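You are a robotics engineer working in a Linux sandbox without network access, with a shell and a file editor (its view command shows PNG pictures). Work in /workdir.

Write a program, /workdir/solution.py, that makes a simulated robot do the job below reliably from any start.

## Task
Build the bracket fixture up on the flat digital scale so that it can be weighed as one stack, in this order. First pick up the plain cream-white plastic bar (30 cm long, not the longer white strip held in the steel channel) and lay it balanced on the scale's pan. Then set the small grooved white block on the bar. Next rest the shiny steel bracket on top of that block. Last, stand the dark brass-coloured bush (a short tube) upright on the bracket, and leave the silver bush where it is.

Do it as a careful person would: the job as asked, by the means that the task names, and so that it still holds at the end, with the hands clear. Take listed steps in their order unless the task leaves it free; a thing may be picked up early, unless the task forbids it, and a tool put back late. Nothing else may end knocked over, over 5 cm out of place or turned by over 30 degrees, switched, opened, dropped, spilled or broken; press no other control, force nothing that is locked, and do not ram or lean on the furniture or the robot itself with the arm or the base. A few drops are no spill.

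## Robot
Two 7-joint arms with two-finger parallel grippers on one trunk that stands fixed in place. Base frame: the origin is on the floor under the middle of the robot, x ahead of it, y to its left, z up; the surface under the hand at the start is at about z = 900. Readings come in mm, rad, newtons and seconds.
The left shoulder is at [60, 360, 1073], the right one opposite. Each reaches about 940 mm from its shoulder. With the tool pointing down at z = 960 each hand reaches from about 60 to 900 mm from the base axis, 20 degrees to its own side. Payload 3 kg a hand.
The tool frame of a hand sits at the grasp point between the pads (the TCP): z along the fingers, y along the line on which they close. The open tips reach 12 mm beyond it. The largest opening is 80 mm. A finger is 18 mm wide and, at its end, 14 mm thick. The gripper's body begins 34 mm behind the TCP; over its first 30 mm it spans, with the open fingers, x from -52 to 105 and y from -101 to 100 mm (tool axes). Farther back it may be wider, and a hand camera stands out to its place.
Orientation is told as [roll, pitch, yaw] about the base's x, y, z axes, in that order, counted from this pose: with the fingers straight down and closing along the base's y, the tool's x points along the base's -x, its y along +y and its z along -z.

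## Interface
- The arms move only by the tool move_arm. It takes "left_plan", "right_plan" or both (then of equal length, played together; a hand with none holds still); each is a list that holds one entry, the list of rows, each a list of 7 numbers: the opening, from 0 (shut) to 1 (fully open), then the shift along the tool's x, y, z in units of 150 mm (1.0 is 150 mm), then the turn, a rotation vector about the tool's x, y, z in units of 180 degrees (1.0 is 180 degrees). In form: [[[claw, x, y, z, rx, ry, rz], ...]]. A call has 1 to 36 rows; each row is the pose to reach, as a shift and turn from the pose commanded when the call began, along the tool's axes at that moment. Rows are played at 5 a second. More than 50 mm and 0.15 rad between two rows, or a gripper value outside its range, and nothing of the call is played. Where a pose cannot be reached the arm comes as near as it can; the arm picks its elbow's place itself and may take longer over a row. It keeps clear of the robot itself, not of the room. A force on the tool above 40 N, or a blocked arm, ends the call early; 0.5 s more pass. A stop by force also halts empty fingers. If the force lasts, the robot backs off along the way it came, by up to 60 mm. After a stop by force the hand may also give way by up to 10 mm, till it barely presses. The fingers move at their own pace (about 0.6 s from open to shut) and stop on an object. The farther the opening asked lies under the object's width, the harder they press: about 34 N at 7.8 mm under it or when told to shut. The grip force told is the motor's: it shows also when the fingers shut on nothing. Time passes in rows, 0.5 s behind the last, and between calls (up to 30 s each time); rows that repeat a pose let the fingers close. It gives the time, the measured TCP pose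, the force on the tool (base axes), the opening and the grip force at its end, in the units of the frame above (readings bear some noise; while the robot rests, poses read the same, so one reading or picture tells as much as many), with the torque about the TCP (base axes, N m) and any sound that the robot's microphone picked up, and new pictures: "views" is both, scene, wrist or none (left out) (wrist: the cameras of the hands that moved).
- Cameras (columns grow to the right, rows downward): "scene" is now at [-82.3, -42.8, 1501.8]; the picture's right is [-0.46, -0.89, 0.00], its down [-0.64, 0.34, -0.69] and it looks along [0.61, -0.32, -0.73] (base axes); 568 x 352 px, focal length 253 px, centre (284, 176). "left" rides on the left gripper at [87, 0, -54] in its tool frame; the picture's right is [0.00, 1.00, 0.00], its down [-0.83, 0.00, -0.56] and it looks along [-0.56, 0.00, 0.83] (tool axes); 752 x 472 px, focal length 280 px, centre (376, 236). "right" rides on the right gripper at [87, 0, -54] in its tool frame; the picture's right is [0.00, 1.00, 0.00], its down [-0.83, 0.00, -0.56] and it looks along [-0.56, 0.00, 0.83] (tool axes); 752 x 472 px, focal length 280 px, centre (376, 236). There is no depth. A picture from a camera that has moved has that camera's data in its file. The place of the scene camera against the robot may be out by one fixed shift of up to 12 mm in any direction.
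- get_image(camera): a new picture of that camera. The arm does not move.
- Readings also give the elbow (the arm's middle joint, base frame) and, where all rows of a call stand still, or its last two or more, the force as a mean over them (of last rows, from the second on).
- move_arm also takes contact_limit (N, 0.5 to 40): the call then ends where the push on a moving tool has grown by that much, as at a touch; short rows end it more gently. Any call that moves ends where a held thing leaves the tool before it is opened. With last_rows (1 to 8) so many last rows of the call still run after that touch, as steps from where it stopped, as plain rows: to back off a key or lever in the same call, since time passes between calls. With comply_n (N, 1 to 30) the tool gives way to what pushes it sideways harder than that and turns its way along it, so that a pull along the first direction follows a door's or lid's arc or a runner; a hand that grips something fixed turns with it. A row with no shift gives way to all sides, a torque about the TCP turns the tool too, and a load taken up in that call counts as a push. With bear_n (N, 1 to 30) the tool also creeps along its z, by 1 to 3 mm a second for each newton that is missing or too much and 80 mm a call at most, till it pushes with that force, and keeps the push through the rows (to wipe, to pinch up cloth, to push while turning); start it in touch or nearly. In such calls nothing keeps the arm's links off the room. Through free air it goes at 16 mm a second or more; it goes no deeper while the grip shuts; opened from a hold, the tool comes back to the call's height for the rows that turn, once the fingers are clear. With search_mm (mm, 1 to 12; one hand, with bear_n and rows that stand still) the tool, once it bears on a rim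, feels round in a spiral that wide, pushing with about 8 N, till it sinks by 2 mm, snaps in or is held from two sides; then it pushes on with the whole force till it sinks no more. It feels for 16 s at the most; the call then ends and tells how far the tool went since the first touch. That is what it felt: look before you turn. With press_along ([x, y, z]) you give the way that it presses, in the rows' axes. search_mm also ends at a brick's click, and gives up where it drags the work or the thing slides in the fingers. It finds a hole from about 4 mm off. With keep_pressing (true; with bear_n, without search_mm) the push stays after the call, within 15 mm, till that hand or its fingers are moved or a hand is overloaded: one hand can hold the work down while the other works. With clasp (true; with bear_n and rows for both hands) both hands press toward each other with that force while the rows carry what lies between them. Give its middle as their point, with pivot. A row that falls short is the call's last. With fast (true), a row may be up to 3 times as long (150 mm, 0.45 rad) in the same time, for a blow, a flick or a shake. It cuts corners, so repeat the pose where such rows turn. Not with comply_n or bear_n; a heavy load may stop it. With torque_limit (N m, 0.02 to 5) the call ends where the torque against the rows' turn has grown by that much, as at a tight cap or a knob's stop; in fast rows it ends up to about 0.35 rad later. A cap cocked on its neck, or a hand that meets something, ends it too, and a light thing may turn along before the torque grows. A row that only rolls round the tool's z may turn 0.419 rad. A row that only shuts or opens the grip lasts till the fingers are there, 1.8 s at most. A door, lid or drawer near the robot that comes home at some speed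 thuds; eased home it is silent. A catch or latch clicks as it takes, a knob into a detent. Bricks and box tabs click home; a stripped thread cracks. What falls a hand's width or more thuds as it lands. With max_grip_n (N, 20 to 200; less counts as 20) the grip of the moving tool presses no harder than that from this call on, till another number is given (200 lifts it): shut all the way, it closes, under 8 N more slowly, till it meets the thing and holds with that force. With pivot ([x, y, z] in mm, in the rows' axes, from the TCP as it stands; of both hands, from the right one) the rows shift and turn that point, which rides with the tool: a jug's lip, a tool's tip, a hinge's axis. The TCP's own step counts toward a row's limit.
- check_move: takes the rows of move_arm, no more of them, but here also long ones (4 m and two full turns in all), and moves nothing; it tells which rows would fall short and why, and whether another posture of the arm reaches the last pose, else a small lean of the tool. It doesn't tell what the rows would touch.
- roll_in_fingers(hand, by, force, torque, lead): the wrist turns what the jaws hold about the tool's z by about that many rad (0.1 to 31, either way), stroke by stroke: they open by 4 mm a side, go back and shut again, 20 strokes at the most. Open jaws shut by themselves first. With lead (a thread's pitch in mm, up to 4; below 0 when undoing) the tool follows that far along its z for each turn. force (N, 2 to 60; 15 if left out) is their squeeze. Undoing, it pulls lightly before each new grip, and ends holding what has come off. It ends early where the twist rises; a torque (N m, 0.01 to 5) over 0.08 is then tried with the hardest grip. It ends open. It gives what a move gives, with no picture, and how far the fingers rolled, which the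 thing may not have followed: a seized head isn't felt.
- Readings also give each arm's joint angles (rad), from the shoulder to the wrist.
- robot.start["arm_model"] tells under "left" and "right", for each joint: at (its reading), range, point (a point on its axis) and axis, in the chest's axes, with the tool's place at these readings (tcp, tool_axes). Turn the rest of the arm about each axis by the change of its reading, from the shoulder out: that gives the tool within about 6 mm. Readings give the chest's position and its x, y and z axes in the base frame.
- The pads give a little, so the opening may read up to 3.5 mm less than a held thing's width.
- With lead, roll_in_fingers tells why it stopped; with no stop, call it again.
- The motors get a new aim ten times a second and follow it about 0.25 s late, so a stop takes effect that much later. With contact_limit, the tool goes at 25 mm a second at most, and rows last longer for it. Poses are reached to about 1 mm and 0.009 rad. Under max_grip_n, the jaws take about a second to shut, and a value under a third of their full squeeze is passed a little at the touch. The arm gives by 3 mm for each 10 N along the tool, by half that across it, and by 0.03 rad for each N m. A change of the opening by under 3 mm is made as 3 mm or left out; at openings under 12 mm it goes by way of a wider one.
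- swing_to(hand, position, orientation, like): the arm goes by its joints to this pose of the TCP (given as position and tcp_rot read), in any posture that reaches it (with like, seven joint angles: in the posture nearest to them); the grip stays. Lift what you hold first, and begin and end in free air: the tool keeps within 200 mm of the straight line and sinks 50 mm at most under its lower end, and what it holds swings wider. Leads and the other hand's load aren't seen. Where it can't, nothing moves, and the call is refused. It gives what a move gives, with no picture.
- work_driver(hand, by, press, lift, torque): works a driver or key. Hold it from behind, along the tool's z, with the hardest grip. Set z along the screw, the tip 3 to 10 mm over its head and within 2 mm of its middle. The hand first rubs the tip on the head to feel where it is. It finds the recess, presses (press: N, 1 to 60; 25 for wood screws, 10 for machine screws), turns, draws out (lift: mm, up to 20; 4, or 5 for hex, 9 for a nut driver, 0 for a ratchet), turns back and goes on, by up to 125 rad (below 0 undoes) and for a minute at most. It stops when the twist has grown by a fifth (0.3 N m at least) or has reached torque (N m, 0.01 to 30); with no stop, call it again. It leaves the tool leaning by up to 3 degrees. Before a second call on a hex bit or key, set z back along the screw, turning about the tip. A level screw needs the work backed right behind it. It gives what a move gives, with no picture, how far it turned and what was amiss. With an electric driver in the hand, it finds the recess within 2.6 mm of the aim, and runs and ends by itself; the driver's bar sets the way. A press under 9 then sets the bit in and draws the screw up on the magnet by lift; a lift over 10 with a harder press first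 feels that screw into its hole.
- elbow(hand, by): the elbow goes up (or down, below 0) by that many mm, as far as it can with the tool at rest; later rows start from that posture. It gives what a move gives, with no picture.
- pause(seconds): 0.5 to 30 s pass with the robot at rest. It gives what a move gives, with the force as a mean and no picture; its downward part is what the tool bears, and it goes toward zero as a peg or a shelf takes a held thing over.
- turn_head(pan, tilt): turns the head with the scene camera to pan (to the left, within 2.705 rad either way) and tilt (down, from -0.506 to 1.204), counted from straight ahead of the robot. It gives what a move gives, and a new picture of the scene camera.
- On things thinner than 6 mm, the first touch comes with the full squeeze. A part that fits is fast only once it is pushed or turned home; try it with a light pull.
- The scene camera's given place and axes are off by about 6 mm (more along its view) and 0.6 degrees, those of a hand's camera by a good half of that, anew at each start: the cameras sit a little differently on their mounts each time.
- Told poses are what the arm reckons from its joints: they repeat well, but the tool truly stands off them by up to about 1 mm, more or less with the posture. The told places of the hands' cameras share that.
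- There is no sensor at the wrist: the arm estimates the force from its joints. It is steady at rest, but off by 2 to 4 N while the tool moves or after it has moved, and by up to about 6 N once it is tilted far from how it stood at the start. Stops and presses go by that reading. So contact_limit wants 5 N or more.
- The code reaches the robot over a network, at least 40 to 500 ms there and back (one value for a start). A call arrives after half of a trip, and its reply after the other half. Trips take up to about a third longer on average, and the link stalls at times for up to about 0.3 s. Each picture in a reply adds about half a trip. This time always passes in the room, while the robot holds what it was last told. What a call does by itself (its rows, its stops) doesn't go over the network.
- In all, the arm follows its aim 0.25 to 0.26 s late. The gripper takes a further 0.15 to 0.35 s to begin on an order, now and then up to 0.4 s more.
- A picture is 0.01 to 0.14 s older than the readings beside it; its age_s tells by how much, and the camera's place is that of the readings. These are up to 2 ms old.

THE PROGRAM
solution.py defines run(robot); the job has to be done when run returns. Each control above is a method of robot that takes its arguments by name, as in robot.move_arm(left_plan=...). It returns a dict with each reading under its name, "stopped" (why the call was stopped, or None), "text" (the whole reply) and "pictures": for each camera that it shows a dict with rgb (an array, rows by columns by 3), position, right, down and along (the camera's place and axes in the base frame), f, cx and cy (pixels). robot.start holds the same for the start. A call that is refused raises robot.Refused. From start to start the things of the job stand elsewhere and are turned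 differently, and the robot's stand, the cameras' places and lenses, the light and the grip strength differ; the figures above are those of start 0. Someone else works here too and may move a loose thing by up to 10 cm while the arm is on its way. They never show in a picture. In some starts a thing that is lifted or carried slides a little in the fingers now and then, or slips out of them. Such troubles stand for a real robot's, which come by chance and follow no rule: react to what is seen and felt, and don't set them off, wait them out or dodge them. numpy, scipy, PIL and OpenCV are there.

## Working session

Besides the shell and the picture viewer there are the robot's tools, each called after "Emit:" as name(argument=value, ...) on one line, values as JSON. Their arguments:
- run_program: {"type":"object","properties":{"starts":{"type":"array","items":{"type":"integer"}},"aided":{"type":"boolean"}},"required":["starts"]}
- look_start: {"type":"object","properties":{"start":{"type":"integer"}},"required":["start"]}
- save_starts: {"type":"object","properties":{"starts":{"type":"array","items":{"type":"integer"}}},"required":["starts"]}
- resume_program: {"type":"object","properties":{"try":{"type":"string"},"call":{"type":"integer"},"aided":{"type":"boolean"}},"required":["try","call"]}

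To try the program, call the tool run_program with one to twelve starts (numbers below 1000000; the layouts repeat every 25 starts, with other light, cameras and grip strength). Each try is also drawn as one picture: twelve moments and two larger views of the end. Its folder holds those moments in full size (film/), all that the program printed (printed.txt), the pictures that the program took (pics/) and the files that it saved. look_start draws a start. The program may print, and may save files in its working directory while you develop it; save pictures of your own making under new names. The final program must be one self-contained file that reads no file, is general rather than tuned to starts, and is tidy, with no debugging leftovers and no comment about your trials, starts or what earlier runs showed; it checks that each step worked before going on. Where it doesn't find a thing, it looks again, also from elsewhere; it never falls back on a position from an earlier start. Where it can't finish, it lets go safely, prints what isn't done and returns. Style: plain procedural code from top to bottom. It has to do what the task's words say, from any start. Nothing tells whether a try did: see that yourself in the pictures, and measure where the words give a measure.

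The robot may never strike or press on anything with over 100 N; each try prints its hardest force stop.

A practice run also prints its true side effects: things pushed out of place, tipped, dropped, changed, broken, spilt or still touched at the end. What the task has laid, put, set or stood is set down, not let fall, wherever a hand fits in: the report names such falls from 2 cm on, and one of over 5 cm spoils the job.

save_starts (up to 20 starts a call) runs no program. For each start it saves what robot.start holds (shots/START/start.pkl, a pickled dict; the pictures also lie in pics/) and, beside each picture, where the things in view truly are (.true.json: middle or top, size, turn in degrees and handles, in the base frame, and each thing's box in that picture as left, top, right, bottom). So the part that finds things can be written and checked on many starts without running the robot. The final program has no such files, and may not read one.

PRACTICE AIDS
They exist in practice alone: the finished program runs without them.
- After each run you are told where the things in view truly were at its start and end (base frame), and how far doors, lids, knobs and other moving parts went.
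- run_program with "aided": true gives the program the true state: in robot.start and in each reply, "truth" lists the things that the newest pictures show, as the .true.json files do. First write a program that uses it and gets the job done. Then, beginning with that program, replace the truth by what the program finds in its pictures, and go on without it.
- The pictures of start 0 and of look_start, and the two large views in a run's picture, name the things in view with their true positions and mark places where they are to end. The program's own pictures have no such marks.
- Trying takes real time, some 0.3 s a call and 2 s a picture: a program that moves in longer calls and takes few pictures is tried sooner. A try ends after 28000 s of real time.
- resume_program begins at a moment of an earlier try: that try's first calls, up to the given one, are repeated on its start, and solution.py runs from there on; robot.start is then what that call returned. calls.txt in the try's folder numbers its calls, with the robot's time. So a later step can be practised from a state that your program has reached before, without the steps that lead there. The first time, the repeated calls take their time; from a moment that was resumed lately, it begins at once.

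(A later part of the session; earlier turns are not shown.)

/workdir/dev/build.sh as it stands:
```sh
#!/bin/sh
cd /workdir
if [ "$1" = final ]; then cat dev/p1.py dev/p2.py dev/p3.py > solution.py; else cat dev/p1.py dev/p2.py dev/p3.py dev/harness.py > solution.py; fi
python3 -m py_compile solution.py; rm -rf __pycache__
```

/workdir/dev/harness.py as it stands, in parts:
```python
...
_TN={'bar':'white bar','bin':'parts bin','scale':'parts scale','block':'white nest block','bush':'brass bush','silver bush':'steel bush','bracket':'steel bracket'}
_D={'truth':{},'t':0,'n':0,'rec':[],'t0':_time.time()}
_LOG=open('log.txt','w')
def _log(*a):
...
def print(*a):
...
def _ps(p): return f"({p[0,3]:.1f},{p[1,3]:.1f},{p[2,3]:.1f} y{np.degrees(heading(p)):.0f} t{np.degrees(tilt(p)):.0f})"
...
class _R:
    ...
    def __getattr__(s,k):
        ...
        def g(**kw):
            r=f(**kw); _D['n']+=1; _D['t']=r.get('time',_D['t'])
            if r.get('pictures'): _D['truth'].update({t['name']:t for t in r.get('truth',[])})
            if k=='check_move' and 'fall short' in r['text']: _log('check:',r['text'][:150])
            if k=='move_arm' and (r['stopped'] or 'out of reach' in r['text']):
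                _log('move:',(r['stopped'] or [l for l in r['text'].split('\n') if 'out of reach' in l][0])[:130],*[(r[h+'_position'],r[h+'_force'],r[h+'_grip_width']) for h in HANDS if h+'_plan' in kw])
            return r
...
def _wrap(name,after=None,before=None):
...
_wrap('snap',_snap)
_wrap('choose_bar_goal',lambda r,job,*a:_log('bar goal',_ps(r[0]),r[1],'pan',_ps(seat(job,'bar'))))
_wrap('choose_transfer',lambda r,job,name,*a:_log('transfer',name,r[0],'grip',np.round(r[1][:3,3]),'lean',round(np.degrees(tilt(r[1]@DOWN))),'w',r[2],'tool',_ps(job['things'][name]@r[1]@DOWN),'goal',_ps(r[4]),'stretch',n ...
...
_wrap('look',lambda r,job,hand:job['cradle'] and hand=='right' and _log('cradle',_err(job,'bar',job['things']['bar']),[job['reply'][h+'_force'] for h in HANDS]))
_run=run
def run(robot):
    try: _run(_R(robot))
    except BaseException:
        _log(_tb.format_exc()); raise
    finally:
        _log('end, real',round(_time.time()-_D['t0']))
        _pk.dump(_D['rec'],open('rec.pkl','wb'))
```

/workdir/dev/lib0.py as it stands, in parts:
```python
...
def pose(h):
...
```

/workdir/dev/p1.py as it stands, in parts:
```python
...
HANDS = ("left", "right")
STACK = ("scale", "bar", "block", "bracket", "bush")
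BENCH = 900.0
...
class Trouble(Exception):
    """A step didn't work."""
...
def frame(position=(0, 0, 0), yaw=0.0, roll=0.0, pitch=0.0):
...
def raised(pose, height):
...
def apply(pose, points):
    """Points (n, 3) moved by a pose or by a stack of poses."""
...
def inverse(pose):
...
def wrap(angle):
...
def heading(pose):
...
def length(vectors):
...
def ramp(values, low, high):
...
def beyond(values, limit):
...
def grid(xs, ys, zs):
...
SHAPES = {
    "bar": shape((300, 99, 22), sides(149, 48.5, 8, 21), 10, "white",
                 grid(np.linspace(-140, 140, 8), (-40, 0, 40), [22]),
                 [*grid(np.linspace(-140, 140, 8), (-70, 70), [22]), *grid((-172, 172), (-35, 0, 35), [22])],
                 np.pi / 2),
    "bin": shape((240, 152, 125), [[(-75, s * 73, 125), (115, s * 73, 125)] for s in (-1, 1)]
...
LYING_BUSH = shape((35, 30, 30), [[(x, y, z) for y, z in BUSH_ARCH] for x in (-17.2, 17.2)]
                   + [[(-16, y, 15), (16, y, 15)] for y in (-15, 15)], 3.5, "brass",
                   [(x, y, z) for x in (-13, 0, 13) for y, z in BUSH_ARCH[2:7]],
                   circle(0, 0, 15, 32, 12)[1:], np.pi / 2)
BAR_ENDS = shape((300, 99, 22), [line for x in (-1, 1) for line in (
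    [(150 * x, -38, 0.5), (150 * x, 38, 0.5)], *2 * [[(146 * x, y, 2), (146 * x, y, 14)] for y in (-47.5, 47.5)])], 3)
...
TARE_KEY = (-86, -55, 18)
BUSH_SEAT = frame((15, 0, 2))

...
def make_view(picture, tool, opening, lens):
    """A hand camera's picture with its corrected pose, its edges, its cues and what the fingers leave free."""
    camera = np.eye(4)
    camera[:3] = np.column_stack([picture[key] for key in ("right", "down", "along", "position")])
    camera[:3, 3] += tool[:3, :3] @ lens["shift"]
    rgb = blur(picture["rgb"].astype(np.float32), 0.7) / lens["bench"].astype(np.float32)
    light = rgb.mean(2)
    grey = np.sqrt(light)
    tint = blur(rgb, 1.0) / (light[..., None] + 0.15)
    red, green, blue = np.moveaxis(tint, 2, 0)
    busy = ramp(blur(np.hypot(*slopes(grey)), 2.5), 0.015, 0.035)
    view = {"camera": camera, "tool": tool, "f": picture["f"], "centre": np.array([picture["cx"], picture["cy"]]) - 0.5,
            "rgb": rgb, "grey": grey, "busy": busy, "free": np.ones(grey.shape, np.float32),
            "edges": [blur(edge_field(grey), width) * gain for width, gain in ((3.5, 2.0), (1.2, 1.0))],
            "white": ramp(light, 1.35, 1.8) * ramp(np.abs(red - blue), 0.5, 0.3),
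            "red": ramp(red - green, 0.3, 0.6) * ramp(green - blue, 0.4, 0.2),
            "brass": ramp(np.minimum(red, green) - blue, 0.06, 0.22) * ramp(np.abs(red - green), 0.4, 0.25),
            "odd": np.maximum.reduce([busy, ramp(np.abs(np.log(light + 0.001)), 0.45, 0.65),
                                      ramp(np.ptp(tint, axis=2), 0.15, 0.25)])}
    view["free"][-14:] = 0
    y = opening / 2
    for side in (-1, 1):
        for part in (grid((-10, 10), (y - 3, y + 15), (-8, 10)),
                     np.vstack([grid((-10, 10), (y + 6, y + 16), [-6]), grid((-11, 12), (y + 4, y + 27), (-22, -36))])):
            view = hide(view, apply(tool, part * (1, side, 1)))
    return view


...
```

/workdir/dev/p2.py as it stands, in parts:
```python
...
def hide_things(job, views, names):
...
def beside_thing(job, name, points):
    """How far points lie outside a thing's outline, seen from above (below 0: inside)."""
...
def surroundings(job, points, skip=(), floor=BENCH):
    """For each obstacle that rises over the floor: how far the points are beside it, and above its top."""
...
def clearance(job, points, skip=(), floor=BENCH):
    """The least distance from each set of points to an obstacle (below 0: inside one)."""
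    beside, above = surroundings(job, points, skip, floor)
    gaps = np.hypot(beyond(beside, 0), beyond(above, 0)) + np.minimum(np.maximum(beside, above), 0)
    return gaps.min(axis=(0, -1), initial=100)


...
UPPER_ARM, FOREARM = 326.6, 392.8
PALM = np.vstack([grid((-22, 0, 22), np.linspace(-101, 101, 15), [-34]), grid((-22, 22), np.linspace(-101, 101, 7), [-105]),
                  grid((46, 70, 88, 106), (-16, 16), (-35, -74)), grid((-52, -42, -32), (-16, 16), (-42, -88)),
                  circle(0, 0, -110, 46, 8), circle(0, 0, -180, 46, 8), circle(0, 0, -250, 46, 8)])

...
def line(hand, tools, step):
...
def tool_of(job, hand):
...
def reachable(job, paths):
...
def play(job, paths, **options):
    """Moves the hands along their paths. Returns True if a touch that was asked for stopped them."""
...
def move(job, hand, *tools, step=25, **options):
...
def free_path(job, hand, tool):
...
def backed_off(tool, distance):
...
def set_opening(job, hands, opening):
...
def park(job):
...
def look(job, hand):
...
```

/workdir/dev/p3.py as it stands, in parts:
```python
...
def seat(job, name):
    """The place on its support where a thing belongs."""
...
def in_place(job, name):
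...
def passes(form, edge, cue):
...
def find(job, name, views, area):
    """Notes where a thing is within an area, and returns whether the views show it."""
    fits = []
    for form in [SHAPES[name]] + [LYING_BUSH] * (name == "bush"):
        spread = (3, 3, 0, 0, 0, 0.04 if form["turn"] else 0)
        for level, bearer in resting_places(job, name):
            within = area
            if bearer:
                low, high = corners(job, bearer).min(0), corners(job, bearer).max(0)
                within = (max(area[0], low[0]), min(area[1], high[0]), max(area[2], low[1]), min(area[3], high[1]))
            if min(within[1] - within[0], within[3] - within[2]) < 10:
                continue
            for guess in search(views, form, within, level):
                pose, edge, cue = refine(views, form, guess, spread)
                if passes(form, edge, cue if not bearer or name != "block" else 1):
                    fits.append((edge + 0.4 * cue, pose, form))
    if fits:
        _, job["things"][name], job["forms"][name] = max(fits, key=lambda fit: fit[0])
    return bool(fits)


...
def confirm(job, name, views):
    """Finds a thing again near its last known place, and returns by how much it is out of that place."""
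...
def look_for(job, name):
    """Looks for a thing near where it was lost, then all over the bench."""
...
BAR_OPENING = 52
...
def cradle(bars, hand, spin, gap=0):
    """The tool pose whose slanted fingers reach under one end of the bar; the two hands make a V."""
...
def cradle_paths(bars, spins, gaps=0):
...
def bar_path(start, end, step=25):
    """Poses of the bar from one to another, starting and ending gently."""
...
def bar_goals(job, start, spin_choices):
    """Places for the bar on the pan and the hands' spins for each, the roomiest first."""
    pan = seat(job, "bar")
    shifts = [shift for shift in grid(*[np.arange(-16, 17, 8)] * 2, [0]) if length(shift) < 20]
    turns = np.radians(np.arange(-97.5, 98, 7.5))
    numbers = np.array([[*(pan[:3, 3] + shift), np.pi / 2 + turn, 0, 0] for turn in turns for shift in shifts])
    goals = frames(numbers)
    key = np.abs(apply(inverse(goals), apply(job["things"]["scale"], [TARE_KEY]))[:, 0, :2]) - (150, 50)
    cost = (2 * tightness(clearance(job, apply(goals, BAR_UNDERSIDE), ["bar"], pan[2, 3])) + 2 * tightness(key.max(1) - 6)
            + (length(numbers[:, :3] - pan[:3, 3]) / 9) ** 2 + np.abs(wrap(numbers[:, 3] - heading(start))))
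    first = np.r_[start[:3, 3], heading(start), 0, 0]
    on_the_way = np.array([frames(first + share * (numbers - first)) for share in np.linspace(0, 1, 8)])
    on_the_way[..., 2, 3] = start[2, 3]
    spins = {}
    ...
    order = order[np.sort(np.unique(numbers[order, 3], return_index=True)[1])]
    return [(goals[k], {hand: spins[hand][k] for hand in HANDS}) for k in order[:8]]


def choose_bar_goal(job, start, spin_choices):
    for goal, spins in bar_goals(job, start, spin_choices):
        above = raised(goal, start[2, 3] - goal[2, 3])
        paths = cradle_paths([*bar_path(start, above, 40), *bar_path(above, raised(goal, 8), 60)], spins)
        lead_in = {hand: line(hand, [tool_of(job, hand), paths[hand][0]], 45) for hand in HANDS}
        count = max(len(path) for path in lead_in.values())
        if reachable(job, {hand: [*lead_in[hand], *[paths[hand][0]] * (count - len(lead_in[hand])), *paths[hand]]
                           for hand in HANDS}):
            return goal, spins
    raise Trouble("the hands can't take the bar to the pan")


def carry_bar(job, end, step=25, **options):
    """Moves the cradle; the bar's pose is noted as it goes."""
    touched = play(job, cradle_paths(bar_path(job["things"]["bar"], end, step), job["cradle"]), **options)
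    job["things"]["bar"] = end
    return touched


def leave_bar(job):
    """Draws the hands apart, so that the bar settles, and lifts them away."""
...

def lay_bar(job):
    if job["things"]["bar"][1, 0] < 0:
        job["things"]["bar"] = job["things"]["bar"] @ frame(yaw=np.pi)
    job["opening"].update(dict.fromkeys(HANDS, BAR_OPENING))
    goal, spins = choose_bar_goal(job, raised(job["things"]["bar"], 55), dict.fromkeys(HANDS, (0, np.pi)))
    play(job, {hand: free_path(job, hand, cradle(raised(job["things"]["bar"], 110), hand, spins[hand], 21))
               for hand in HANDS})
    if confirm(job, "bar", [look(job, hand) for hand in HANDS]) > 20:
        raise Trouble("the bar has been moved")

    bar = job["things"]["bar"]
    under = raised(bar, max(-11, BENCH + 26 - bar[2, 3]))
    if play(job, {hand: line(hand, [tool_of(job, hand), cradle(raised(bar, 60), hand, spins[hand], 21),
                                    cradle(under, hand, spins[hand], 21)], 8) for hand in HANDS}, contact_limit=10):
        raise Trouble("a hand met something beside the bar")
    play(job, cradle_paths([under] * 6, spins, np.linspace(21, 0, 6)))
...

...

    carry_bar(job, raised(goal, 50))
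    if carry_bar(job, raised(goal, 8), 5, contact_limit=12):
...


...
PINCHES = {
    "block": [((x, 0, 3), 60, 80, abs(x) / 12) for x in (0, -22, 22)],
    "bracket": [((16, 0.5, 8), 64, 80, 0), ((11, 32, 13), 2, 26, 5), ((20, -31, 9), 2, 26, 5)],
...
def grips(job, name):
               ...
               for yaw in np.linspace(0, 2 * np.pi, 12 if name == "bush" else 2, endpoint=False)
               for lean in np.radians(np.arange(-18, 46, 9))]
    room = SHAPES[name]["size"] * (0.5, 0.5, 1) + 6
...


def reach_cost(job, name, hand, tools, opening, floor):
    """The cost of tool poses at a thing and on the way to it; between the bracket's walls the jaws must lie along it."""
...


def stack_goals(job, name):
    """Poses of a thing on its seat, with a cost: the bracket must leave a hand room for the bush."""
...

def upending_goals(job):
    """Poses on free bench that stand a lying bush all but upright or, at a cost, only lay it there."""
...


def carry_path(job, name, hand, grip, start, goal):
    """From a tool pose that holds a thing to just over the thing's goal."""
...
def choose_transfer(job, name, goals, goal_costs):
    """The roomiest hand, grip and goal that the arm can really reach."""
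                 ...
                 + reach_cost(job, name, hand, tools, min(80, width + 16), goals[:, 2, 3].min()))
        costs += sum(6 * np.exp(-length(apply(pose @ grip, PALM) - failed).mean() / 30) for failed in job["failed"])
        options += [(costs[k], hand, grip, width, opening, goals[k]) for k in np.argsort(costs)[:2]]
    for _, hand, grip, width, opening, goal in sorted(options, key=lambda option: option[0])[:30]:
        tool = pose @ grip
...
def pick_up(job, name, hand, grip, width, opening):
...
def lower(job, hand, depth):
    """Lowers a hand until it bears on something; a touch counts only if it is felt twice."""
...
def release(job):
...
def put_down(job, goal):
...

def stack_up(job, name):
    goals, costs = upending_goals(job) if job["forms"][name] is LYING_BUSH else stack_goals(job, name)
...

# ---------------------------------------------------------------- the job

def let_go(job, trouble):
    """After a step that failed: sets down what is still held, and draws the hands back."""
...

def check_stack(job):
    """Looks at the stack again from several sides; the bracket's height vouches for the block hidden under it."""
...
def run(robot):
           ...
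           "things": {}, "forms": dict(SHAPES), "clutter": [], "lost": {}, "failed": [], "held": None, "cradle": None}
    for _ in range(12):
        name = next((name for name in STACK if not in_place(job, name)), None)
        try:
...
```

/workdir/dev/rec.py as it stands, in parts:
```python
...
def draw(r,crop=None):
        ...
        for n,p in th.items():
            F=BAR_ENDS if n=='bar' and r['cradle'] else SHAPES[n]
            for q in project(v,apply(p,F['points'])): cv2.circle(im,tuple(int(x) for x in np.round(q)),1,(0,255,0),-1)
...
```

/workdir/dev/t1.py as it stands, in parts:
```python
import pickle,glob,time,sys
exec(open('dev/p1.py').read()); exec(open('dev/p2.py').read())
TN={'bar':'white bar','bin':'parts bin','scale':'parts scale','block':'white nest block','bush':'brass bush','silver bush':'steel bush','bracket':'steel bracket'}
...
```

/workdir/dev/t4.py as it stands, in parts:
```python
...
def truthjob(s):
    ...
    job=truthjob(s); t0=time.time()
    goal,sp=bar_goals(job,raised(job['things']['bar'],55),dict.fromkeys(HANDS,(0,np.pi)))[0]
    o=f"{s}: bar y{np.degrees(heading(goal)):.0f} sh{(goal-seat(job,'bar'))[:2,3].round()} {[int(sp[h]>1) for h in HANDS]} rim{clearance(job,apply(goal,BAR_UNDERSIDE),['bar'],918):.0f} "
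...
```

```bash
cd /workdir && python3 - <<'E'
import re
p=open('dev/p1.py').read()
p=p.replace('''"brass": ramp(np.minimum(red, green) - blue, 0.06, 0.22) * ramp(np.abs(red - green), 0.4, 0.25),''','''"brass": ramp(red - blue, 0.13, 0.27) * ramp(np.abs(red - green - 0.16), 0.18, 0.12),''')
old=p[p.index('BAR_ENDS = '):p.index('PAN = ')]
p=p.replace(old,'')
open('dev/p1.py','w').write(p)

p=open('dev/p2.py').read()
p=p.replace('''    """The least distance from each set of points to an obstacle (below 0: inside one)."""
    beside, above = surroundings(job, points, skip, floor)
    gaps = np.hypot(beyond(beside, 0), beyond(above, 0)) + np.minimum(np.maximum(beside, above), 0)''','''    """The least gap between each set of points and an obstacle (below 0: inside one). Heights are surer and count double."""
    beside, above = surroundings(job, points, skip, floor)
    gaps = np.hypot(beyond(beside, 0), 2 * beyond(above, 0)) + np.minimum(np.maximum(beside, above), 0)''')
open('dev/p2.py','w').write(p)

p=open('dev/p3.py').read()
p=p.replace('''                if passes(form, edge, cue if not bearer or name != "block" else 1):''','''                if bearer and beside_thing(job, bearer, pose[None, :3, 3])[0] > 0:
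                    continue
                if passes(form, edge, cue if not bearer or name != "block" else 1):''')
old=p[p.index('def choose_bar_goal'):p.index('def carry_bar')]
new='''def choose_bar_goal(job, start, spin_choices):
    """The roomiest goal that both arms can really reach, and a little more."""
    for goal, spins in bar_goals(job, start, spin_choices):
        above = raised(goal, start[2, 3] - goal[2, 3])
        past = goal @ frame((0, 0, 5), 0.05 * wrap(heading(goal) - heading(start)))
        bars = [*bar_path(start, above, 40), *bar_path(above, past, 60), past, raised(past, 60)]
        paths = cradle_paths(bars, spins, [0] * (len(bars) - 2) + [22, 22])
        lead_in = {hand: line(hand, [tool_of(job, hand), paths[hand][0]], 45) for hand in HANDS}
        count = max(len(path) for path in lead_in.values())
        if reachable(job, {hand: [*lead_in[hand], *[paths[hand][0]] * (count - len(lead_in[hand])), *paths[hand]]
                           for hand in HANDS}):
            return goal, spins
    raise Trouble("the hands can't take the bar to the pan")


'''
p=p.replace(old,new)
p=p.replace('order[:8]]','order[:12]]')
old=p[p.index('    bar = job["things"]["bar"]\n    under'):p.index('    carry_bar(job, raised(goal, 50))')]
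new='''    bar, kept = job["things"]["bar"], {hand: [spins[hand]] for hand in HANDS}
    goal = choose_bar_goal(job, raised(bar, 55), kept)[0]
    under = raised(bar, max(-11, BENCH + 26 - bar[2, 3]))
    if play(job, {hand: line(hand, [tool_of(job, hand), cradle(raised(bar, 60), hand, spins[hand], 21),
                                    cradle(under, hand, spins[hand], 21)], 8) for hand in HANDS}, contact_limit=10):
        raise Trouble("a hand met something beside the bar")
    play(job, cradle_paths([under] * 6, spins, np.linspace(21, 0, 6)))
    job["cradle"], job["things"]["bar"] = spins, under
    carry_bar(job, raised(bar, 55), 10)
    if sum(job["reply"][hand + "_force"][2] for hand in HANDS) > -1:
        raise Trouble("the hands don't bear the bar")

    for _ in range(3):
        carry_bar(job, raised(goal, job["things"]["bar"][2, 3] - goal[2, 3]), 18)
        if confirm(job, "scale", hide_things(job, [look(job, hand) for hand in HANDS], ["bar", "bin"])) < 12:
            break
        goal = choose_bar_goal(job, job["things"]["bar"], kept)[0]

'''
p=p.replace(old,new)
p=p.replace('''    goal, spins = choose_bar_goal(job, raised(job["things"]["bar"], 55), dict.fromkeys(HANDS, (0, np.pi)))
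''','''    spins = choose_bar_goal(job, raised(job["things"]["bar"], 55), dict.fromkeys(HANDS, (0, np.pi)))[1]
''')
p=p.replace('costs += sum(6 * np.exp','costs += sum(15 * np.exp').replace('key=lambda option: option[0])[:30]:','key=lambda option: option[0])[:50]:')
open('dev/p3.py','w').write(p)

h=open('dev/harness.py').read()
h=h.replace("            if r.get('pictures')","            if k=='move_arm': _D['J'].append({q:r[q] for q in r if q.startswith(('left','right'))})\n            if r.get('pictures')").replace("'rec':[],","'rec':[],'J':[],")
h=h.replace("        _pk.dump(_D['rec']","        _pk.dump(_D['J'],open('J.pkl','wb'))\n        _pk.dump(_D['rec']")
h=h.replace("_run=run","_wrap('carry_bar',lambda r,job,*a,**k:_log('carried',[job['reply'][h+'_force'] for h in HANDS]))\n_run=run")
open('dev/harness.py','w').write(h)
r=open('dev/rec.py').read().replace("BAR_ENDS if n=='bar' and r['cradle'] else ","")
open('dev/rec.py','w').write(r)
E
cat dev/t1.py | head -30
(python3 dev/t4.py $(seq 0 12) > /tmp/a.txt &  python3 dev/t4.py $(seq 13 24) > /tmp/b.txt; wait); cat /tmp/a.txt /tmp/b.txt | sed -E 's/ top[0-9]+//g; s/ n[0-9]+//g; s/ c100//g' | cut -c1-330
```

```text
import pickle,glob,time,sys
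exec(open('dev/p1.py').read()); exec(open('dev/p2.py').read())
TN={'bar':'white bar','bin':'parts bin','scale':'parts scale','block':'white nest block','bush':'brass bush','silver bush':'steel bush','bracket':'steel bracket'}
def T4(t): M=np.eye(4); M[:3,3]=t[0]; M[:3,:3]=t[1]; return M
def load(f):
    o,T=pickle.load(open(f,'rb'))
    L={h:calibrate([(v['pic'],T4(v['tool'])) for v in o if v['hand']==h]) for h in HANDS}
    return [make_view(v['pic'],T4(v['tool']),80,L[v['hand']]) for v in o],T,L
if __name__=='__main__':
  for f in [f'runs/008_start{s}/survey.pkl' for s in sys.argv[1:]]:
    t0=time.time(); V,T,L=load(f); s=f.split('/')[1][9:]+f" {np.round(L['left']['shift'])}{np.round(L['right']['shift'])}"
    job={'things':{},'forms':dict(SHAPES)}; V0=V
    for n,tn in TN.items():
        F=SHAPES[n]; lev=1025 if n=='bar' else BENCH
        R=[refine(V,F,p,[3,3,0,0,0,.04]) for p in search(V,F,WHOLE_BENCH,lev,4)]
        R.sort(key=lambda r:-(r[1]+.4*r[2]+(r[2]>F['needs'][1]))); p,e,c=R[0]
        job['things'][n]=p
        if n!='scale': V=hide_things(job,V,[n])
        d=p[:2,3]-T[tn]['centre'][:2]; oth=[r for r in R if np.linalg.norm(r[0][:2,3]-p[:2,3])>15 or abs(wrap(heading(r[0])-heading(p)))>2 and F['turn']>2]
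        dy=np.degrees(heading(p))-T[tn]['yaw']-(90 if n in('bin','scale') else 0); per=2*np.degrees(F['turn']) or 1e-3
        s+=f"|{n[:3]} {d[0]:.1f},{d[1]:.1f},{(dy+per/2)%per-per/2:.0f} {e:.2f} {c:.2f}"+(f" ({oth[0][1]:.2f} {oth[0][2]:.2f})" if oth else '')
    job['clutter']=map_clutter(job,V)
    pickle.dump(job,open(f'dev/job{f.split("/")[1][9:]}.pkl','wb'))
    print(s,round(time.time()-t0),flush=True)
0: bar y172 sh[-8.  8.] [0, 1] rim41 l:c21 s354 t2.0 r:c11 s626 t-1.3  | block l g[22.  0.] l27 s699 t-1.5 c6 -> (480,-68 y158) t-1.7 c20 smax700 | bracket r g[16.  0.] l9 s599 t-0.5 c19 -> (480,-68 y127) t-2.2 c35 smax627 | bush r g[0. 0.] l27 s678 t2.1 c14 -> (471,-56 y-143) t2.4 c16 smax678 3.7
1: bar y165 sh[-8.  0.] [0, 0] rim75 l:c12 s314 t1.8 r:c29 s615 t1.7  | block l g[0. 0.] l-0 s548 t-1.6 -> (480,-49 y165) t-1.8 c72 smax551 | bracket r g[ 20. -31.] l9 s580 t0.3 c19 -> (480,-49 y105) t0.3 smax674 | bush l g[0. 0.] l-0 s547 t1.8 c21 -> (476,-35 y-75) t1.8 c86 smax615 3.3
2: bar y-8 sh[0. 8.] [0, 0] rim49 l:c11 s581 t-2.1 r:c13 s476 t-2.4  | block l g[0. 0.] l-0 s472 t-1.2 -> (438,152 y172) t-2.0 smax474 | bracket r g[16.  0.] l-0 s531 t-1.8 c63 -> (438,152 y-8) t-1.8 smax575 | bush r g[0. 0.] l-0 s432 t-0.1 c49 -> (453,150 y142) t-0.3 smax584 3.4
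3: bar y90 sh[0. 0.] [0, 0] rim80 l:c62 s356 t-1.2 r:c21 s465 t0.3  | block l g[0. 0.] l-0 s630 t-0.8 c27 -> (488,221 y90) t-0.5 smax637 | bracket l g[16.  0.] l-0 s612 t-0.3 c83 -> (488,221 y105) t-0.2 smax614 | bush l g[0. 0.] l-0 s614 t1.2 c79 -> (484,235 y45) t1.3 smax617 2.7
4: bar y90 sh[0. 0.] [0, 0] rim100 l:c62 s346 t-1.0 r:c62 s428 t0.4  | block l g[0. 0.] l18 s693 t-0.9 -> (488,160 y-90) t-0.2 smax694 | bracket r g[16.  0.] l18 s663 t1.8 c63 -> (488,160 y15) t1.6 smax667 | bush l g[0. 0.] l-0 s612 t0.0 c46 -> (502,164 y-75) t-0.1 smax616 2.8
5: bar y90 sh[0. 0.] [0, 0] rim100 l:c62 s301 t-0.8 r:c40 s332 t0.6  | block l g[0. 0.] l-0 s536 t-0.8 -> (438,52 y-90) t-0.1 smax538 | bracket r g[16.  0.] l-0 s516 t0.3 c34 -> (438,52 y120) t0.5 smax531 | bush r g[0. 0.] l-9 s645 t-1.2 c92 -> (430,65 y-60) t-1.1 smax647 3.7
6: bar y172 sh[-8.  8.] [0, 1] rim53 l:c21 s336 t2.0 r:c11 s633 t-1.3  | block l g[0. 0.] l-0 s430 t1.0 c28 -> (480,-48 y-8) t1.4 c73 smax510 | bracket r g[16.  0.] l-0 s624 t1.3 c35 -> (480,-48 y157) t1.3 c80 smax629 | bush r g[0. 0.] l-0 s634 t-0.3 c85 -> (466,-42 y-53) t-0.3 c78 smax636 3.6
7: bar y165 sh[-8.  0.] [0, 0] rim41 l:c12 s314 t1.8 r:c11 s615 t1.7  | block l g[0. 0.] l-9 s618 t0.3 c84 -> (480,-50 y-15) t1.4 c22 smax620 | bracket r g[16.  0.] l9 s582 t0.4 c15 -> (480,-50 y105) t0.3 c48 smax604 | bush l g[0. 0.] l-0 s434 t1.6 c96 -> (476,-36 y75) t1.8 c35 smax518 2.8
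8: bar y90 sh[0. 0.] [0, 0] rim84 l:c44 s354 t-1.1 r:c62 s459 t0.3  | block l g[0. 0.] l-0 s484 t0.7 c71 -> (488,212 y90) t-0.5 smax487 | bracket l g[16.  0.] l18 s679 t-1.4 c60 -> (488,212 y-150) t-1.3 smax681 | bush l g[0. 0.] l-9 s636 t-0.3 c45 -> (475,204 y-30) t0.0 smax638 2.4
9: bar y112 sh[0. 8.] [0, 0] rim65 l:c45 s314 t-0.2 r:c20 s478 t1.1  | block l g[0. 0.] l-0 s403 t0.7 c93 -> (517,-12 y-68) t0.3 smax516 | bracket r g[ 20. -31.] l-18 s724 t-0.0 c8 -> (517,-12 y-113) t-0.2 smax726 | bush r g[0. 0.] l-0 s537 t1.5 c44 -> (511,-26 y37) t1.3 smax549 3.4
10: bar y90 sh[0. 0.] [0, 0] rim100 l:c62 s303 t-1.1 r:c62 s411 t0.3  | block l g[0. 0.] l-0 s628 t-1.8 c45 -> (438,197 y-90) t-0.4 smax630 | bracket l g[16.  0.] l-9 s660 t-0.1 c41 -> (438,197 y105) t-0.3 smax662 | bush l g[0. 0.] l-0 s549 t-1.7 c80 -> (434,211 y105) t-1.7 smax552 2.7
11: bar y172 sh[-8.  8.] [0, 1] rim51 l:c21 s373 t2.1 r:c11 s566 t-1.3  | block l g[0. 0.] l-0 s556 t2.4 -> (430,-108 y38) t2.3 c22 smax559 | bracket r g[16.  0.] l-0 s537 t-1.5 c23 -> (430,-108 y22) t-1.0 c21 smax565 | bush l g[0. 0.] l-18 s637 t0.4 c42 -> (444,-102 y112) t0.4 c76 smax638 2.4
12: bar y105 sh[-8. -8.] [0, 0] rim22 l:c21 s297 t-1.0 r:c34 s532 t0.5  | block l g[0. 0.] l-0 s401 t-1.2 c42 -> (480,257 y105) t-0.3 smax413 | bracket l g[16.  0.] l-9 s624 t0.4 c62 -> (480,257 y-30) t0.5 smax626 | bush l g[0. 0.] l18 s642 t-1.8 -> (493,250 y-180) t-0.8 smax643 2.8
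13: bar y75 sh[-8.  0.] [0, 0] rim23 l:c19 s399 t-1.1 r:c13 s337 t0.2  | block l g[0. 0.] l-0 s573 t-0.2 c28 -> (480,88 y-105) t-0.5 smax575 | bracket r g[16.  0.] l-0 s449 t0.2 c44 -> (480,88 y-75) t0.3 smax537 | bush l g[0. 0.] l-0 s459 t1.4 c56 -> (484,74 y135) t1.6 smax519 3.0
14: bar y-8 sh[-8.  8.] [0, 0] rim54 l:c11 s527 t-2.3 r:c21 s604 t-2.4  | block l g[0. 0.] l-0 s428 t0.6 c27 -> (420,288 y-8) t0.9 smax438 | bracket l g[11. 32.] l9 s706 t-0.8 c96 -> (420,288 y112) t-0.1 smax708 | bush l g[0. 0.] l-0 s429 t-2.1 c20 -> (414,302 y-68) t-1.8 smax446 2.2
15: bar y165 sh[-8.  0.] [0, 0] rim75 l:c12 s353 t1.8 r:c29 s601 t1.8  | block l g[-22.   0.] l18 s709 t-2.9 c32 -> (480,-94 y-15) t-1.6 c85 smax710 | bracket r g[16.  0.] l-0 s593 t-2.1 c33 -> (480,-94 y-45) t-2.1 c82 smax599 | bush l g[0. 0.] l-9 s659 t0.3 c56 -> (491,-105 y105) t-0.8 c87 smax661 2.3
16: bar y150 sh[-16.   0.] [0, 0] rim11 l:c10 s261 t1.3 r:c7 s570 t1.5  | block l g[0. 0.] l-0 s531 t-1.8 c50 -> (472,-33 y-30) t-2.1 c93 smax534 | bracket r g[16.  0.] l18 s697 t1.3 c98 -> (472,-33 y165) t1.2 c95 smax698 | bush r g[0. 0.] l27 s657 t-0.4 c2 -> (458,-29 y165) t-0.3 smax681 2.3
17: bar y68 sh[0. 0.] [0, 0] rim85 l:c24 s389 t-1.2 r:c37 s283 t-0.1  | block l g[0. 0.] l-0 s358 t-1.5 -> (438,84 y-113) t-0.5 smax396 | bracket r g[16.  0.] l-0 s528 t0.9 c32 -> (438,84 y142) t0.8 smax544 | bush l g[0. 0.] l-9 s637 t1.6 c53 -> (426,93 y22) t2.4 smax639 2.2
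18: bar y172 sh[-8.  8.] [0, 1] rim41 l:c21 s425 t2.0 r:c11 s602 t-1.2  | block l g[0. 0.] l-0 s622 t-2.0 -> (480,-146 y172) t-1.6 c25 smax624 | bracket r g[16.  0.] l-18 s650 t-0.0 c23 -> (480,-146 y-172) t-1.2 c21 smax651 | bush l g[0. 0.] l-0 s634 t-1.5 c17 -> (465,-148 y-113) t0.2 c75 smax645 2.3
19: bar y172 sh[-8. 16.] [0, 1] rim18 l:c21 s371 t2.0 r:c11 s619 t-1.3  | block l g[0. 0.] l-9 s641 t-0.4 -> (480,-87 y-8) t-1.7 c83 smax642 | bracket r g[16.  0.] l-18 s639 t0.9 c10 -> (480,-87 y-68) t0.8 c52 smax644 | bush r g[0. 0.] l18 s484 t0.8 c19 -> (486,-101 y113) t2.2 c68 smax497 2.9
20: bar y90 sh[0. 0.] [0, 0] rim100 l:c62 s297 t-1.1 r:c62 s391 t0.3  | block l g[0. 0.] l-18 s673 t-0.0 -> (438,165 y90) t-0.6 smax674 | bracket r g[16.  0.] l-18 s661 t-0.6 c47 -> (438,165 y-120) t-0.7 smax662 | bush l g[0. 0.] l-9 s628 t0.6 c41 -> (430,152 y30) t0.8 smax630 3.6
21: bar y68 sh[0. 0.] [0, 0] rim43 l:c37 s387 t-1.3 r:c13 s335 t-0.3  | block l g[0. 0.] l9 s661 t-1.0 -> (438,162 y-113) t-0.6 smax663 | bracket l g[16.  0.] l9 s501 t-0.7 c17 -> (438,162 y-128) t-0.8 smax509 | bush l g[0. 0.] l-0 s594 t0.8 c69 -> (429,150 y-38) t0.6 smax596 2.9
22: bar y68 sh[0. 0.] [0, 0] rim85 l:c37 s436 t-1.2 r:c21 s342 t-0.1  | block l g[0. 0.] l18 s648 t-2.2 -> (488,117 y157) t-2.2 smax649 | bracket r g[16.  0.] l-0 s623 t2.0 c24 -> (488,117 y22) t1.9 smax629 | bush l g[0. 0.] l-0 s605 t0.2 c22 -> (502,123 y172) t0.1 smax613 2.7
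23: bar y-8 sh[-8.  8.] [0, 0] rim54 l:c11 s644 t-2.1 r:c21 s427 t-2.3  | block l g[0. 0.] l-18 s647 t0.5 c47 -> (480,87 y172) t1.4 smax648 | bracket l g[16.  0.] l-0 s591 t1.5 c23 -> (480,87 y7) t1.5 smax595 | bush l g[0. 0.] l-9 s642 t0.1 c50 -> (495,89 y127) t-0.2 smax644 2.5
24: bar y105 sh[0. 8.] [0, 1] rim100 l:c46 s270 t-0.6 r:c24 s436 t-2.4  | block l g[0. 0.] l-0 s353 t1.3 c92 -> (472,88 y105) t0.1 smax450 | bracket r g[16.  0.] l-9 s533 t1.2 c21 -> (472,88 y-15) t1.3 smax565 | bush l g[0. 0.] l-0 s636 t-0.6 c40 -> (486,84 y-135) t-0.5 smax641 2.4
```

```bash
cd /workdir && python3 - <<'E'
p=open('dev/p2.py').read()
p=p.replace('''PALM = np.vstack([grid((-22, 0, 22), np.linspace(-101, 101, 15), [-34]), grid((-22, 22), np.linspace(-101, 101, 7), [-105]),
                  grid((46, 70, 88, 106), (-16, 16), (-35, -74)), grid((-52, -42, -32), (-16, 16), (-42, -88)),
''','''PALM_BOXES = np.array([[(-22, -101, -105), (22, 101, -34)], [(46, -16, -74), (106, 16, -35)],
                       [(-52, -16, -88), (-22, 16, -42)]])
PALM = np.vstack([*(grid(*(np.linspace(a, b, int((b - a) / 22) + 2) for a, b in box.T[:2]), box[:, 2]) for box in PALM_BOXES),
''')
open('dev/p2.py','w').write(p)
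p=open('dev/p3.py').read()
old=p[p.index('               for lean in np.radians(np.arange(-18'):p.index('def reach_cost')]
new='''               for lean in np.radians(np.arange(-24, 49, 6))]
    edges = apply(inverse(np.array([option[0] for option in options])), SHAPES[name]["points"])[:, :, None]
    gaps = length(beyond(np.maximum(PALM_BOXES[:, 0] - edges, edges - PALM_BOXES[:, 1]), 0)).min((1, 2))
    return [option for option, gap in zip(options, gaps) if gap > 5]


'''
p=p.replace(old,new).replace('for x in (0, -22, 22)]','for x in (0, -18, 18, -34, 34)]')
p=p.replace('''    return [(goals[k], {hand: spins[hand][k] for hand in HANDS}) for k in order[:12]]''','''    return [(cost[k], goals[k], {hand: spins[hand][k] for hand in HANDS}) for k in order[:12]]''')
p=p.replace('for goal, spins in bar_goals(','for cost, goal, spins in bar_goals(').replace('            return goal, spins\n','            return goal, spins, cost\n')
open('dev/p3.py','w').write(p)
t=open('dev/t4.py').read().replace('goal,sp=bar_goals','_,goal,sp=bar_goals')
open('dev/t4.py','w').write(t)
E
cat > dev/t6.py <<'E'
exec(open('dev/t4.py').read().split("if __name__")[0])
for s in sys.argv[1:]:
    job=truthjob(s); st=raised(job['things']['bar'],55); ch=dict.fromkeys(HANDS,(0,np.pi))
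    o=s+': '+' '.join(f"{np.degrees(heading(g)):.0f}:{c:.0f}" for c,g,sp in bar_goals(job,st,ch)[:7])
    for n in STACK[2:]:
        w={**job,'things':{k:v for k,v in job['things'].items() if k!=n}}
        c,g,sp=bar_goals(w,st,ch)[0]; o+=f" | -{n} {np.degrees(heading(g)):.0f}:{c:.0f}"
    print(o)
E
python3 dev/t6.py 0 2 6 12 13 14 16 19 21 23 & python3 dev/t4.py 0 9 15 16 | sed -E 's/ top[0-9]+//g; s/ n[0-9]+//g; s/ c100//g' | cut -c1-330; wait; grep transfer runs/010_start9/log.txt
```

```text
0: bar y172 sh[-8.  8.] [0, 1] rim41 l:c21 s354 t2.0 r:c11 s626 t-1.3  | block l g[34.  0.] l30 s685 t-1.5 c15 -> (480,-68 y158) t-1.6 c25 smax685 | bracket r g[16.  0.] l6 s588 t-0.5 c18 -> (480,-68 y127) t-2.3 c37 smax616 | bush r g[0. 0.] l24 s685 t2.1 c15 -> (471,-56 y-143) t2.4 c17 smax686 4.9
9: bar y112 sh[0. 8.] [0, 0] rim65 l:c45 s314 t-0.2 r:c20 s478 t1.1  | block l g[0. 0.] l-0 s403 t0.7 c93 -> (517,-12 y-68) t0.3 smax516 | bracket r g[ 20. -31.] l-24 s710 t0.0 c50 -> (517,-12 y-113) t-0.1 smax711 | bush r g[0. 0.] l-0 s537 t1.5 c44 -> (511,-26 y37) t1.3 smax549 3.5
15: bar y165 sh[-8.  0.] [0, 0] rim75 l:c12 s353 t1.8 r:c29 s601 t1.8  | block l g[0. 0.] l-24 s713 t0.2 c6 -> (480,-94 y-15) t1.6 c81 smax715 | bracket r g[16.  0.] l-0 s593 t-2.1 c33 -> (480,-94 y-45) t-2.1 c82 smax599 | bush l g[0. 0.] l-12 s650 t0.3 c56 -> (491,-105 y105) t-0.8 c89 smax652 4.1
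16: bar y150 sh[-8.  0.] [0, 1] rim7 l:c9 s266 t1.3 r:c10 s577 t-1.6  | block l g[0. 0.] l-0 s531 t-1.8 c50 -> (480,-33 y-30) t-2.1 c93 smax534 | bracket r g[16.  0.] l30 s679 t1.1 c93 -> (480,-33 y165) t1.0 c97 smax680 | bush r g[0. 0.] l24 s646 t-0.4 c2 -> (466,-29 y165) t-0.2 smax671 4.1
0: 172:7 165:7 180:11 158:12 -173:47 8:65 150:71 | -block 172:7 | -bracket 172:7 | -bush 172:7
2: -8:19 -0:21 112:32 120:34 60:46 68:48 52:48 | -block -8:19 | -bracket -8:19 | -bush 75:0
6: 172:8 165:10 180:12 158:12 150:13 -0:37 142:44 | -block 172:8 | -bracket 165:4 | -bush 172:8
12: 105:2 112:3 120:6 -8:8 98:9 -0:11 60:13 | -block 90:0 | -bracket 112:1 | -bush 105:2
13: 75:3 82:6 60:6 68:12 52:13 -8:16 -0:17 | -block 75:3 | -bracket 90:0 | -bush 68:2
14: -8:14 -0:17 98:18 120:34 105:35 112:38 8:46 | -block -8:14 | -bracket -8:14 | -bush 98:8
16: 150:18 158:31 142:36 112:50 120:51 128:53 135:54 | -block 150:18 | -bracket 150:18 | -bush 165:4
19: 172:9 180:10 165:22 -173:41 150:42 142:50 158:57 | -block 172:9 | -bracket 172:9 | -bush 165:4
21: 68:3 75:3 60:6 52:15 82:28 112:35 -0:39 | -block 68:3 | -bracket 90:0 | -bush 68:3
23: -8:13 -0:15 165:26 172:32 158:33 150:36 52:37 | -block -8:13 | -bracket 105:1 | -bush -8:13
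[33 88s] transfer block left grip [ 0.  0. 15.] lean 0 w 60 tool (545.7,333.5,915.0 y-9 t0) goal (516.4,-11.6,940.0 y-67 t0) stretch 401.0 clear 92.0 100.0
[49 120s] transfer bracket right grip [16.  0. 23.] lean 45 w 64 tool (893.0,-89.3,922.8 y-120 t45) goal (516.4,-12.1,966.0 y-66 t0) stretch 697.0 clear 11.0 88.0
[69 171s] transfer bush right grip [ 0.  0. 25.] lean 0 w 30 tool (658.3,-199.6,925.0 y-0 t0) goal (523.5,-24.3,968.0 y24 t0) stretch 535.0 clear 25.0 100.0
```

```bash
cd /workdir && python3 - <<'E'
p=open('dev/p2.py').read()
p=p.replace('initial=100)','initial=200)')
open('dev/p2.py','w').write(p)
p=open('dev/p1.py').read()
p=p.replace('BUSH_SEAT = frame((15, 0, 2))','BUSH_SEAT = frame((10, 0, 2))')
open('dev/p1.py','w').write(p)
p=open('dev/p3.py').read()

old=p[p.index('def lay_bar'):p.index('    play(job, {hand: free_path(job, hand, cradle(')]
new='''def lay_bar(job):
    if job["things"]["bar"][1, 0] < 0:
        job["things"]["bar"] = job["things"]["bar"] @ frame(yaw=np.pi)
    job["opening"].update(dict.fromkeys(HANDS, BAR_OPENING))
    start, either = raised(job["things"]["bar"], 55), dict.fromkeys(HANDS, (0, np.pi))
    _, spins, cost = choose_bar_goal(job, start, either)
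    for name in STACK[2:]:
        if cost > 11 and name in job["things"]:
            others = {other: pose for other, pose in job["things"].items() if other != name}
            if choose_bar_goal({**job, "things": others}, start, either)[2] < cost - 11:
                return transfer(job, name, *bench_goals(job, name))
    if cost > 45:
        raise Trouble("there is no room for the bar on the pan")

'''
p=p.replace(old,new)

old=p[p.index('def upending_goals'):p.index('def carry_path')]
new='''def bench_goals(job, name):
    """Poses on free bench, with a cost. A lying bush is stood all but upright there or, failing that, only laid there."""
    spots = grid(np.arange(420, 740, 40), np.arange(-200, 520, 40), [BENCH])
    costs = (beyond(SHAPES[name]["size"][0] / 2 + 95, clearance(job, spots[:, None], [name])) / 8
             + beyond(280, length(spots - seat(job, "bar")[:3, 3])) / 8
             + length(spots - job["things"][name][:3, 3]) / 150)
    stances = [(frame(), 0)]
    if job["forms"][name] is LYING_BUSH:
        stances = [(frame(), 25)] + [(frame((0, 0, 20.8), pitch=pitch) @ frame((0, 0, -15)), 0) for pitch in (-1.31, 1.31)]
    goals = [(frame(spots[k], yaw) @ stance, costs[k] + handicap) for k in np.argsort(costs)[:5]
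             for yaw in np.radians(np.arange(0, 360, 30)) for stance, handicap in stances]
    return np.array([goal for goal, _ in goals]), np.array([cost for _, cost in goals])


'''
p=p.replace(old,new)

old=p[p.index('def stack_up'):p.index('# ---------------------------------------------------------------- the job')]
new='''def transfer(job, name, goals, costs):
    hand, grip, width, opening, goal = choose_transfer(job, name, goals, costs)
    pick_up(job, name, hand, grip, width, opening)
    put_down(job, goal)


'''
p=p.replace(old,new)

old=p[p.index('def let_go'):p.index('def check_stack')]
new='''def let_go(job):
    """After a step that failed: sets down what is still held, and draws the hands back."""
    if job["cradle"]:
        bar = job["things"]["bar"]
        carry_bar(job, raised(bar, BENCH + 26 - bar[2, 3]), 5, contact_limit=8)
        leave_bar(job)
        job["lost"]["bar"] = job["things"].pop("bar")
    if job["held"]:
        hand, name, _ = job["held"]
        if job["reply"][hand + "_grip_width"] > 1:
            lower(job, hand, tool_of(job, hand)[2, 3] - BENCH)
        release(job)
        job["lost"][name] = job["things"].pop(name)
    for hand in HANDS:
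        tool = tool_of(job, hand)
        if tool[2, 3] < BENCH + 140:
            set_opening(job, [hand], job["opening"][hand])
            move(job, hand, backed_off(tool, 50), step=10)


def recover(job):
    for _ in range(3):
        try:
            let_go(job)
            park(job)
            return
        except (Trouble, job["robot"].Refused) as trouble:
            print("While letting go:", trouble)


'''
p=p.replace(old,new)
old=p[p.index('    for _ in range(12):\n        name = next'):]
new='''    for _ in range(16):
        name = next((name for name in STACK if not in_place(job, name)), None)
        try:
            if name is None:
                if check_stack(job):
                    print("The stack stands on the scale.")
                    return
            elif name not in job["things"]:
                look_for(job, name)
            elif name == "bar":
                lay_bar(job)
            elif job["forms"][name] is LYING_BUSH:
                transfer(job, name, *bench_goals(job, name))
            else:
                transfer(job, name, *stack_goals(job, name))
            park(job)
        except (Trouble, robot.Refused) as trouble:
            print("Trying again:", trouble)
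            recover(job)
    print("Not done:", ", ".join(name for name in STACK[1:] if not in_place(job, name)))
'''
p=p.replace(old,new)
open('dev/p3.py','w').write(p)
h=open('dev/harness.py').read()
h=h.replace("_log('bar goal',_ps(r[0]),r[1],'pan'","_log('bar goal',_ps(r[0]),[int(x>1) for x in r[1].values()],round(r[2]),'pan'")
open('dev/harness.py','w').write(h)
E
dev/build.sh
```

```text
(no output)
```

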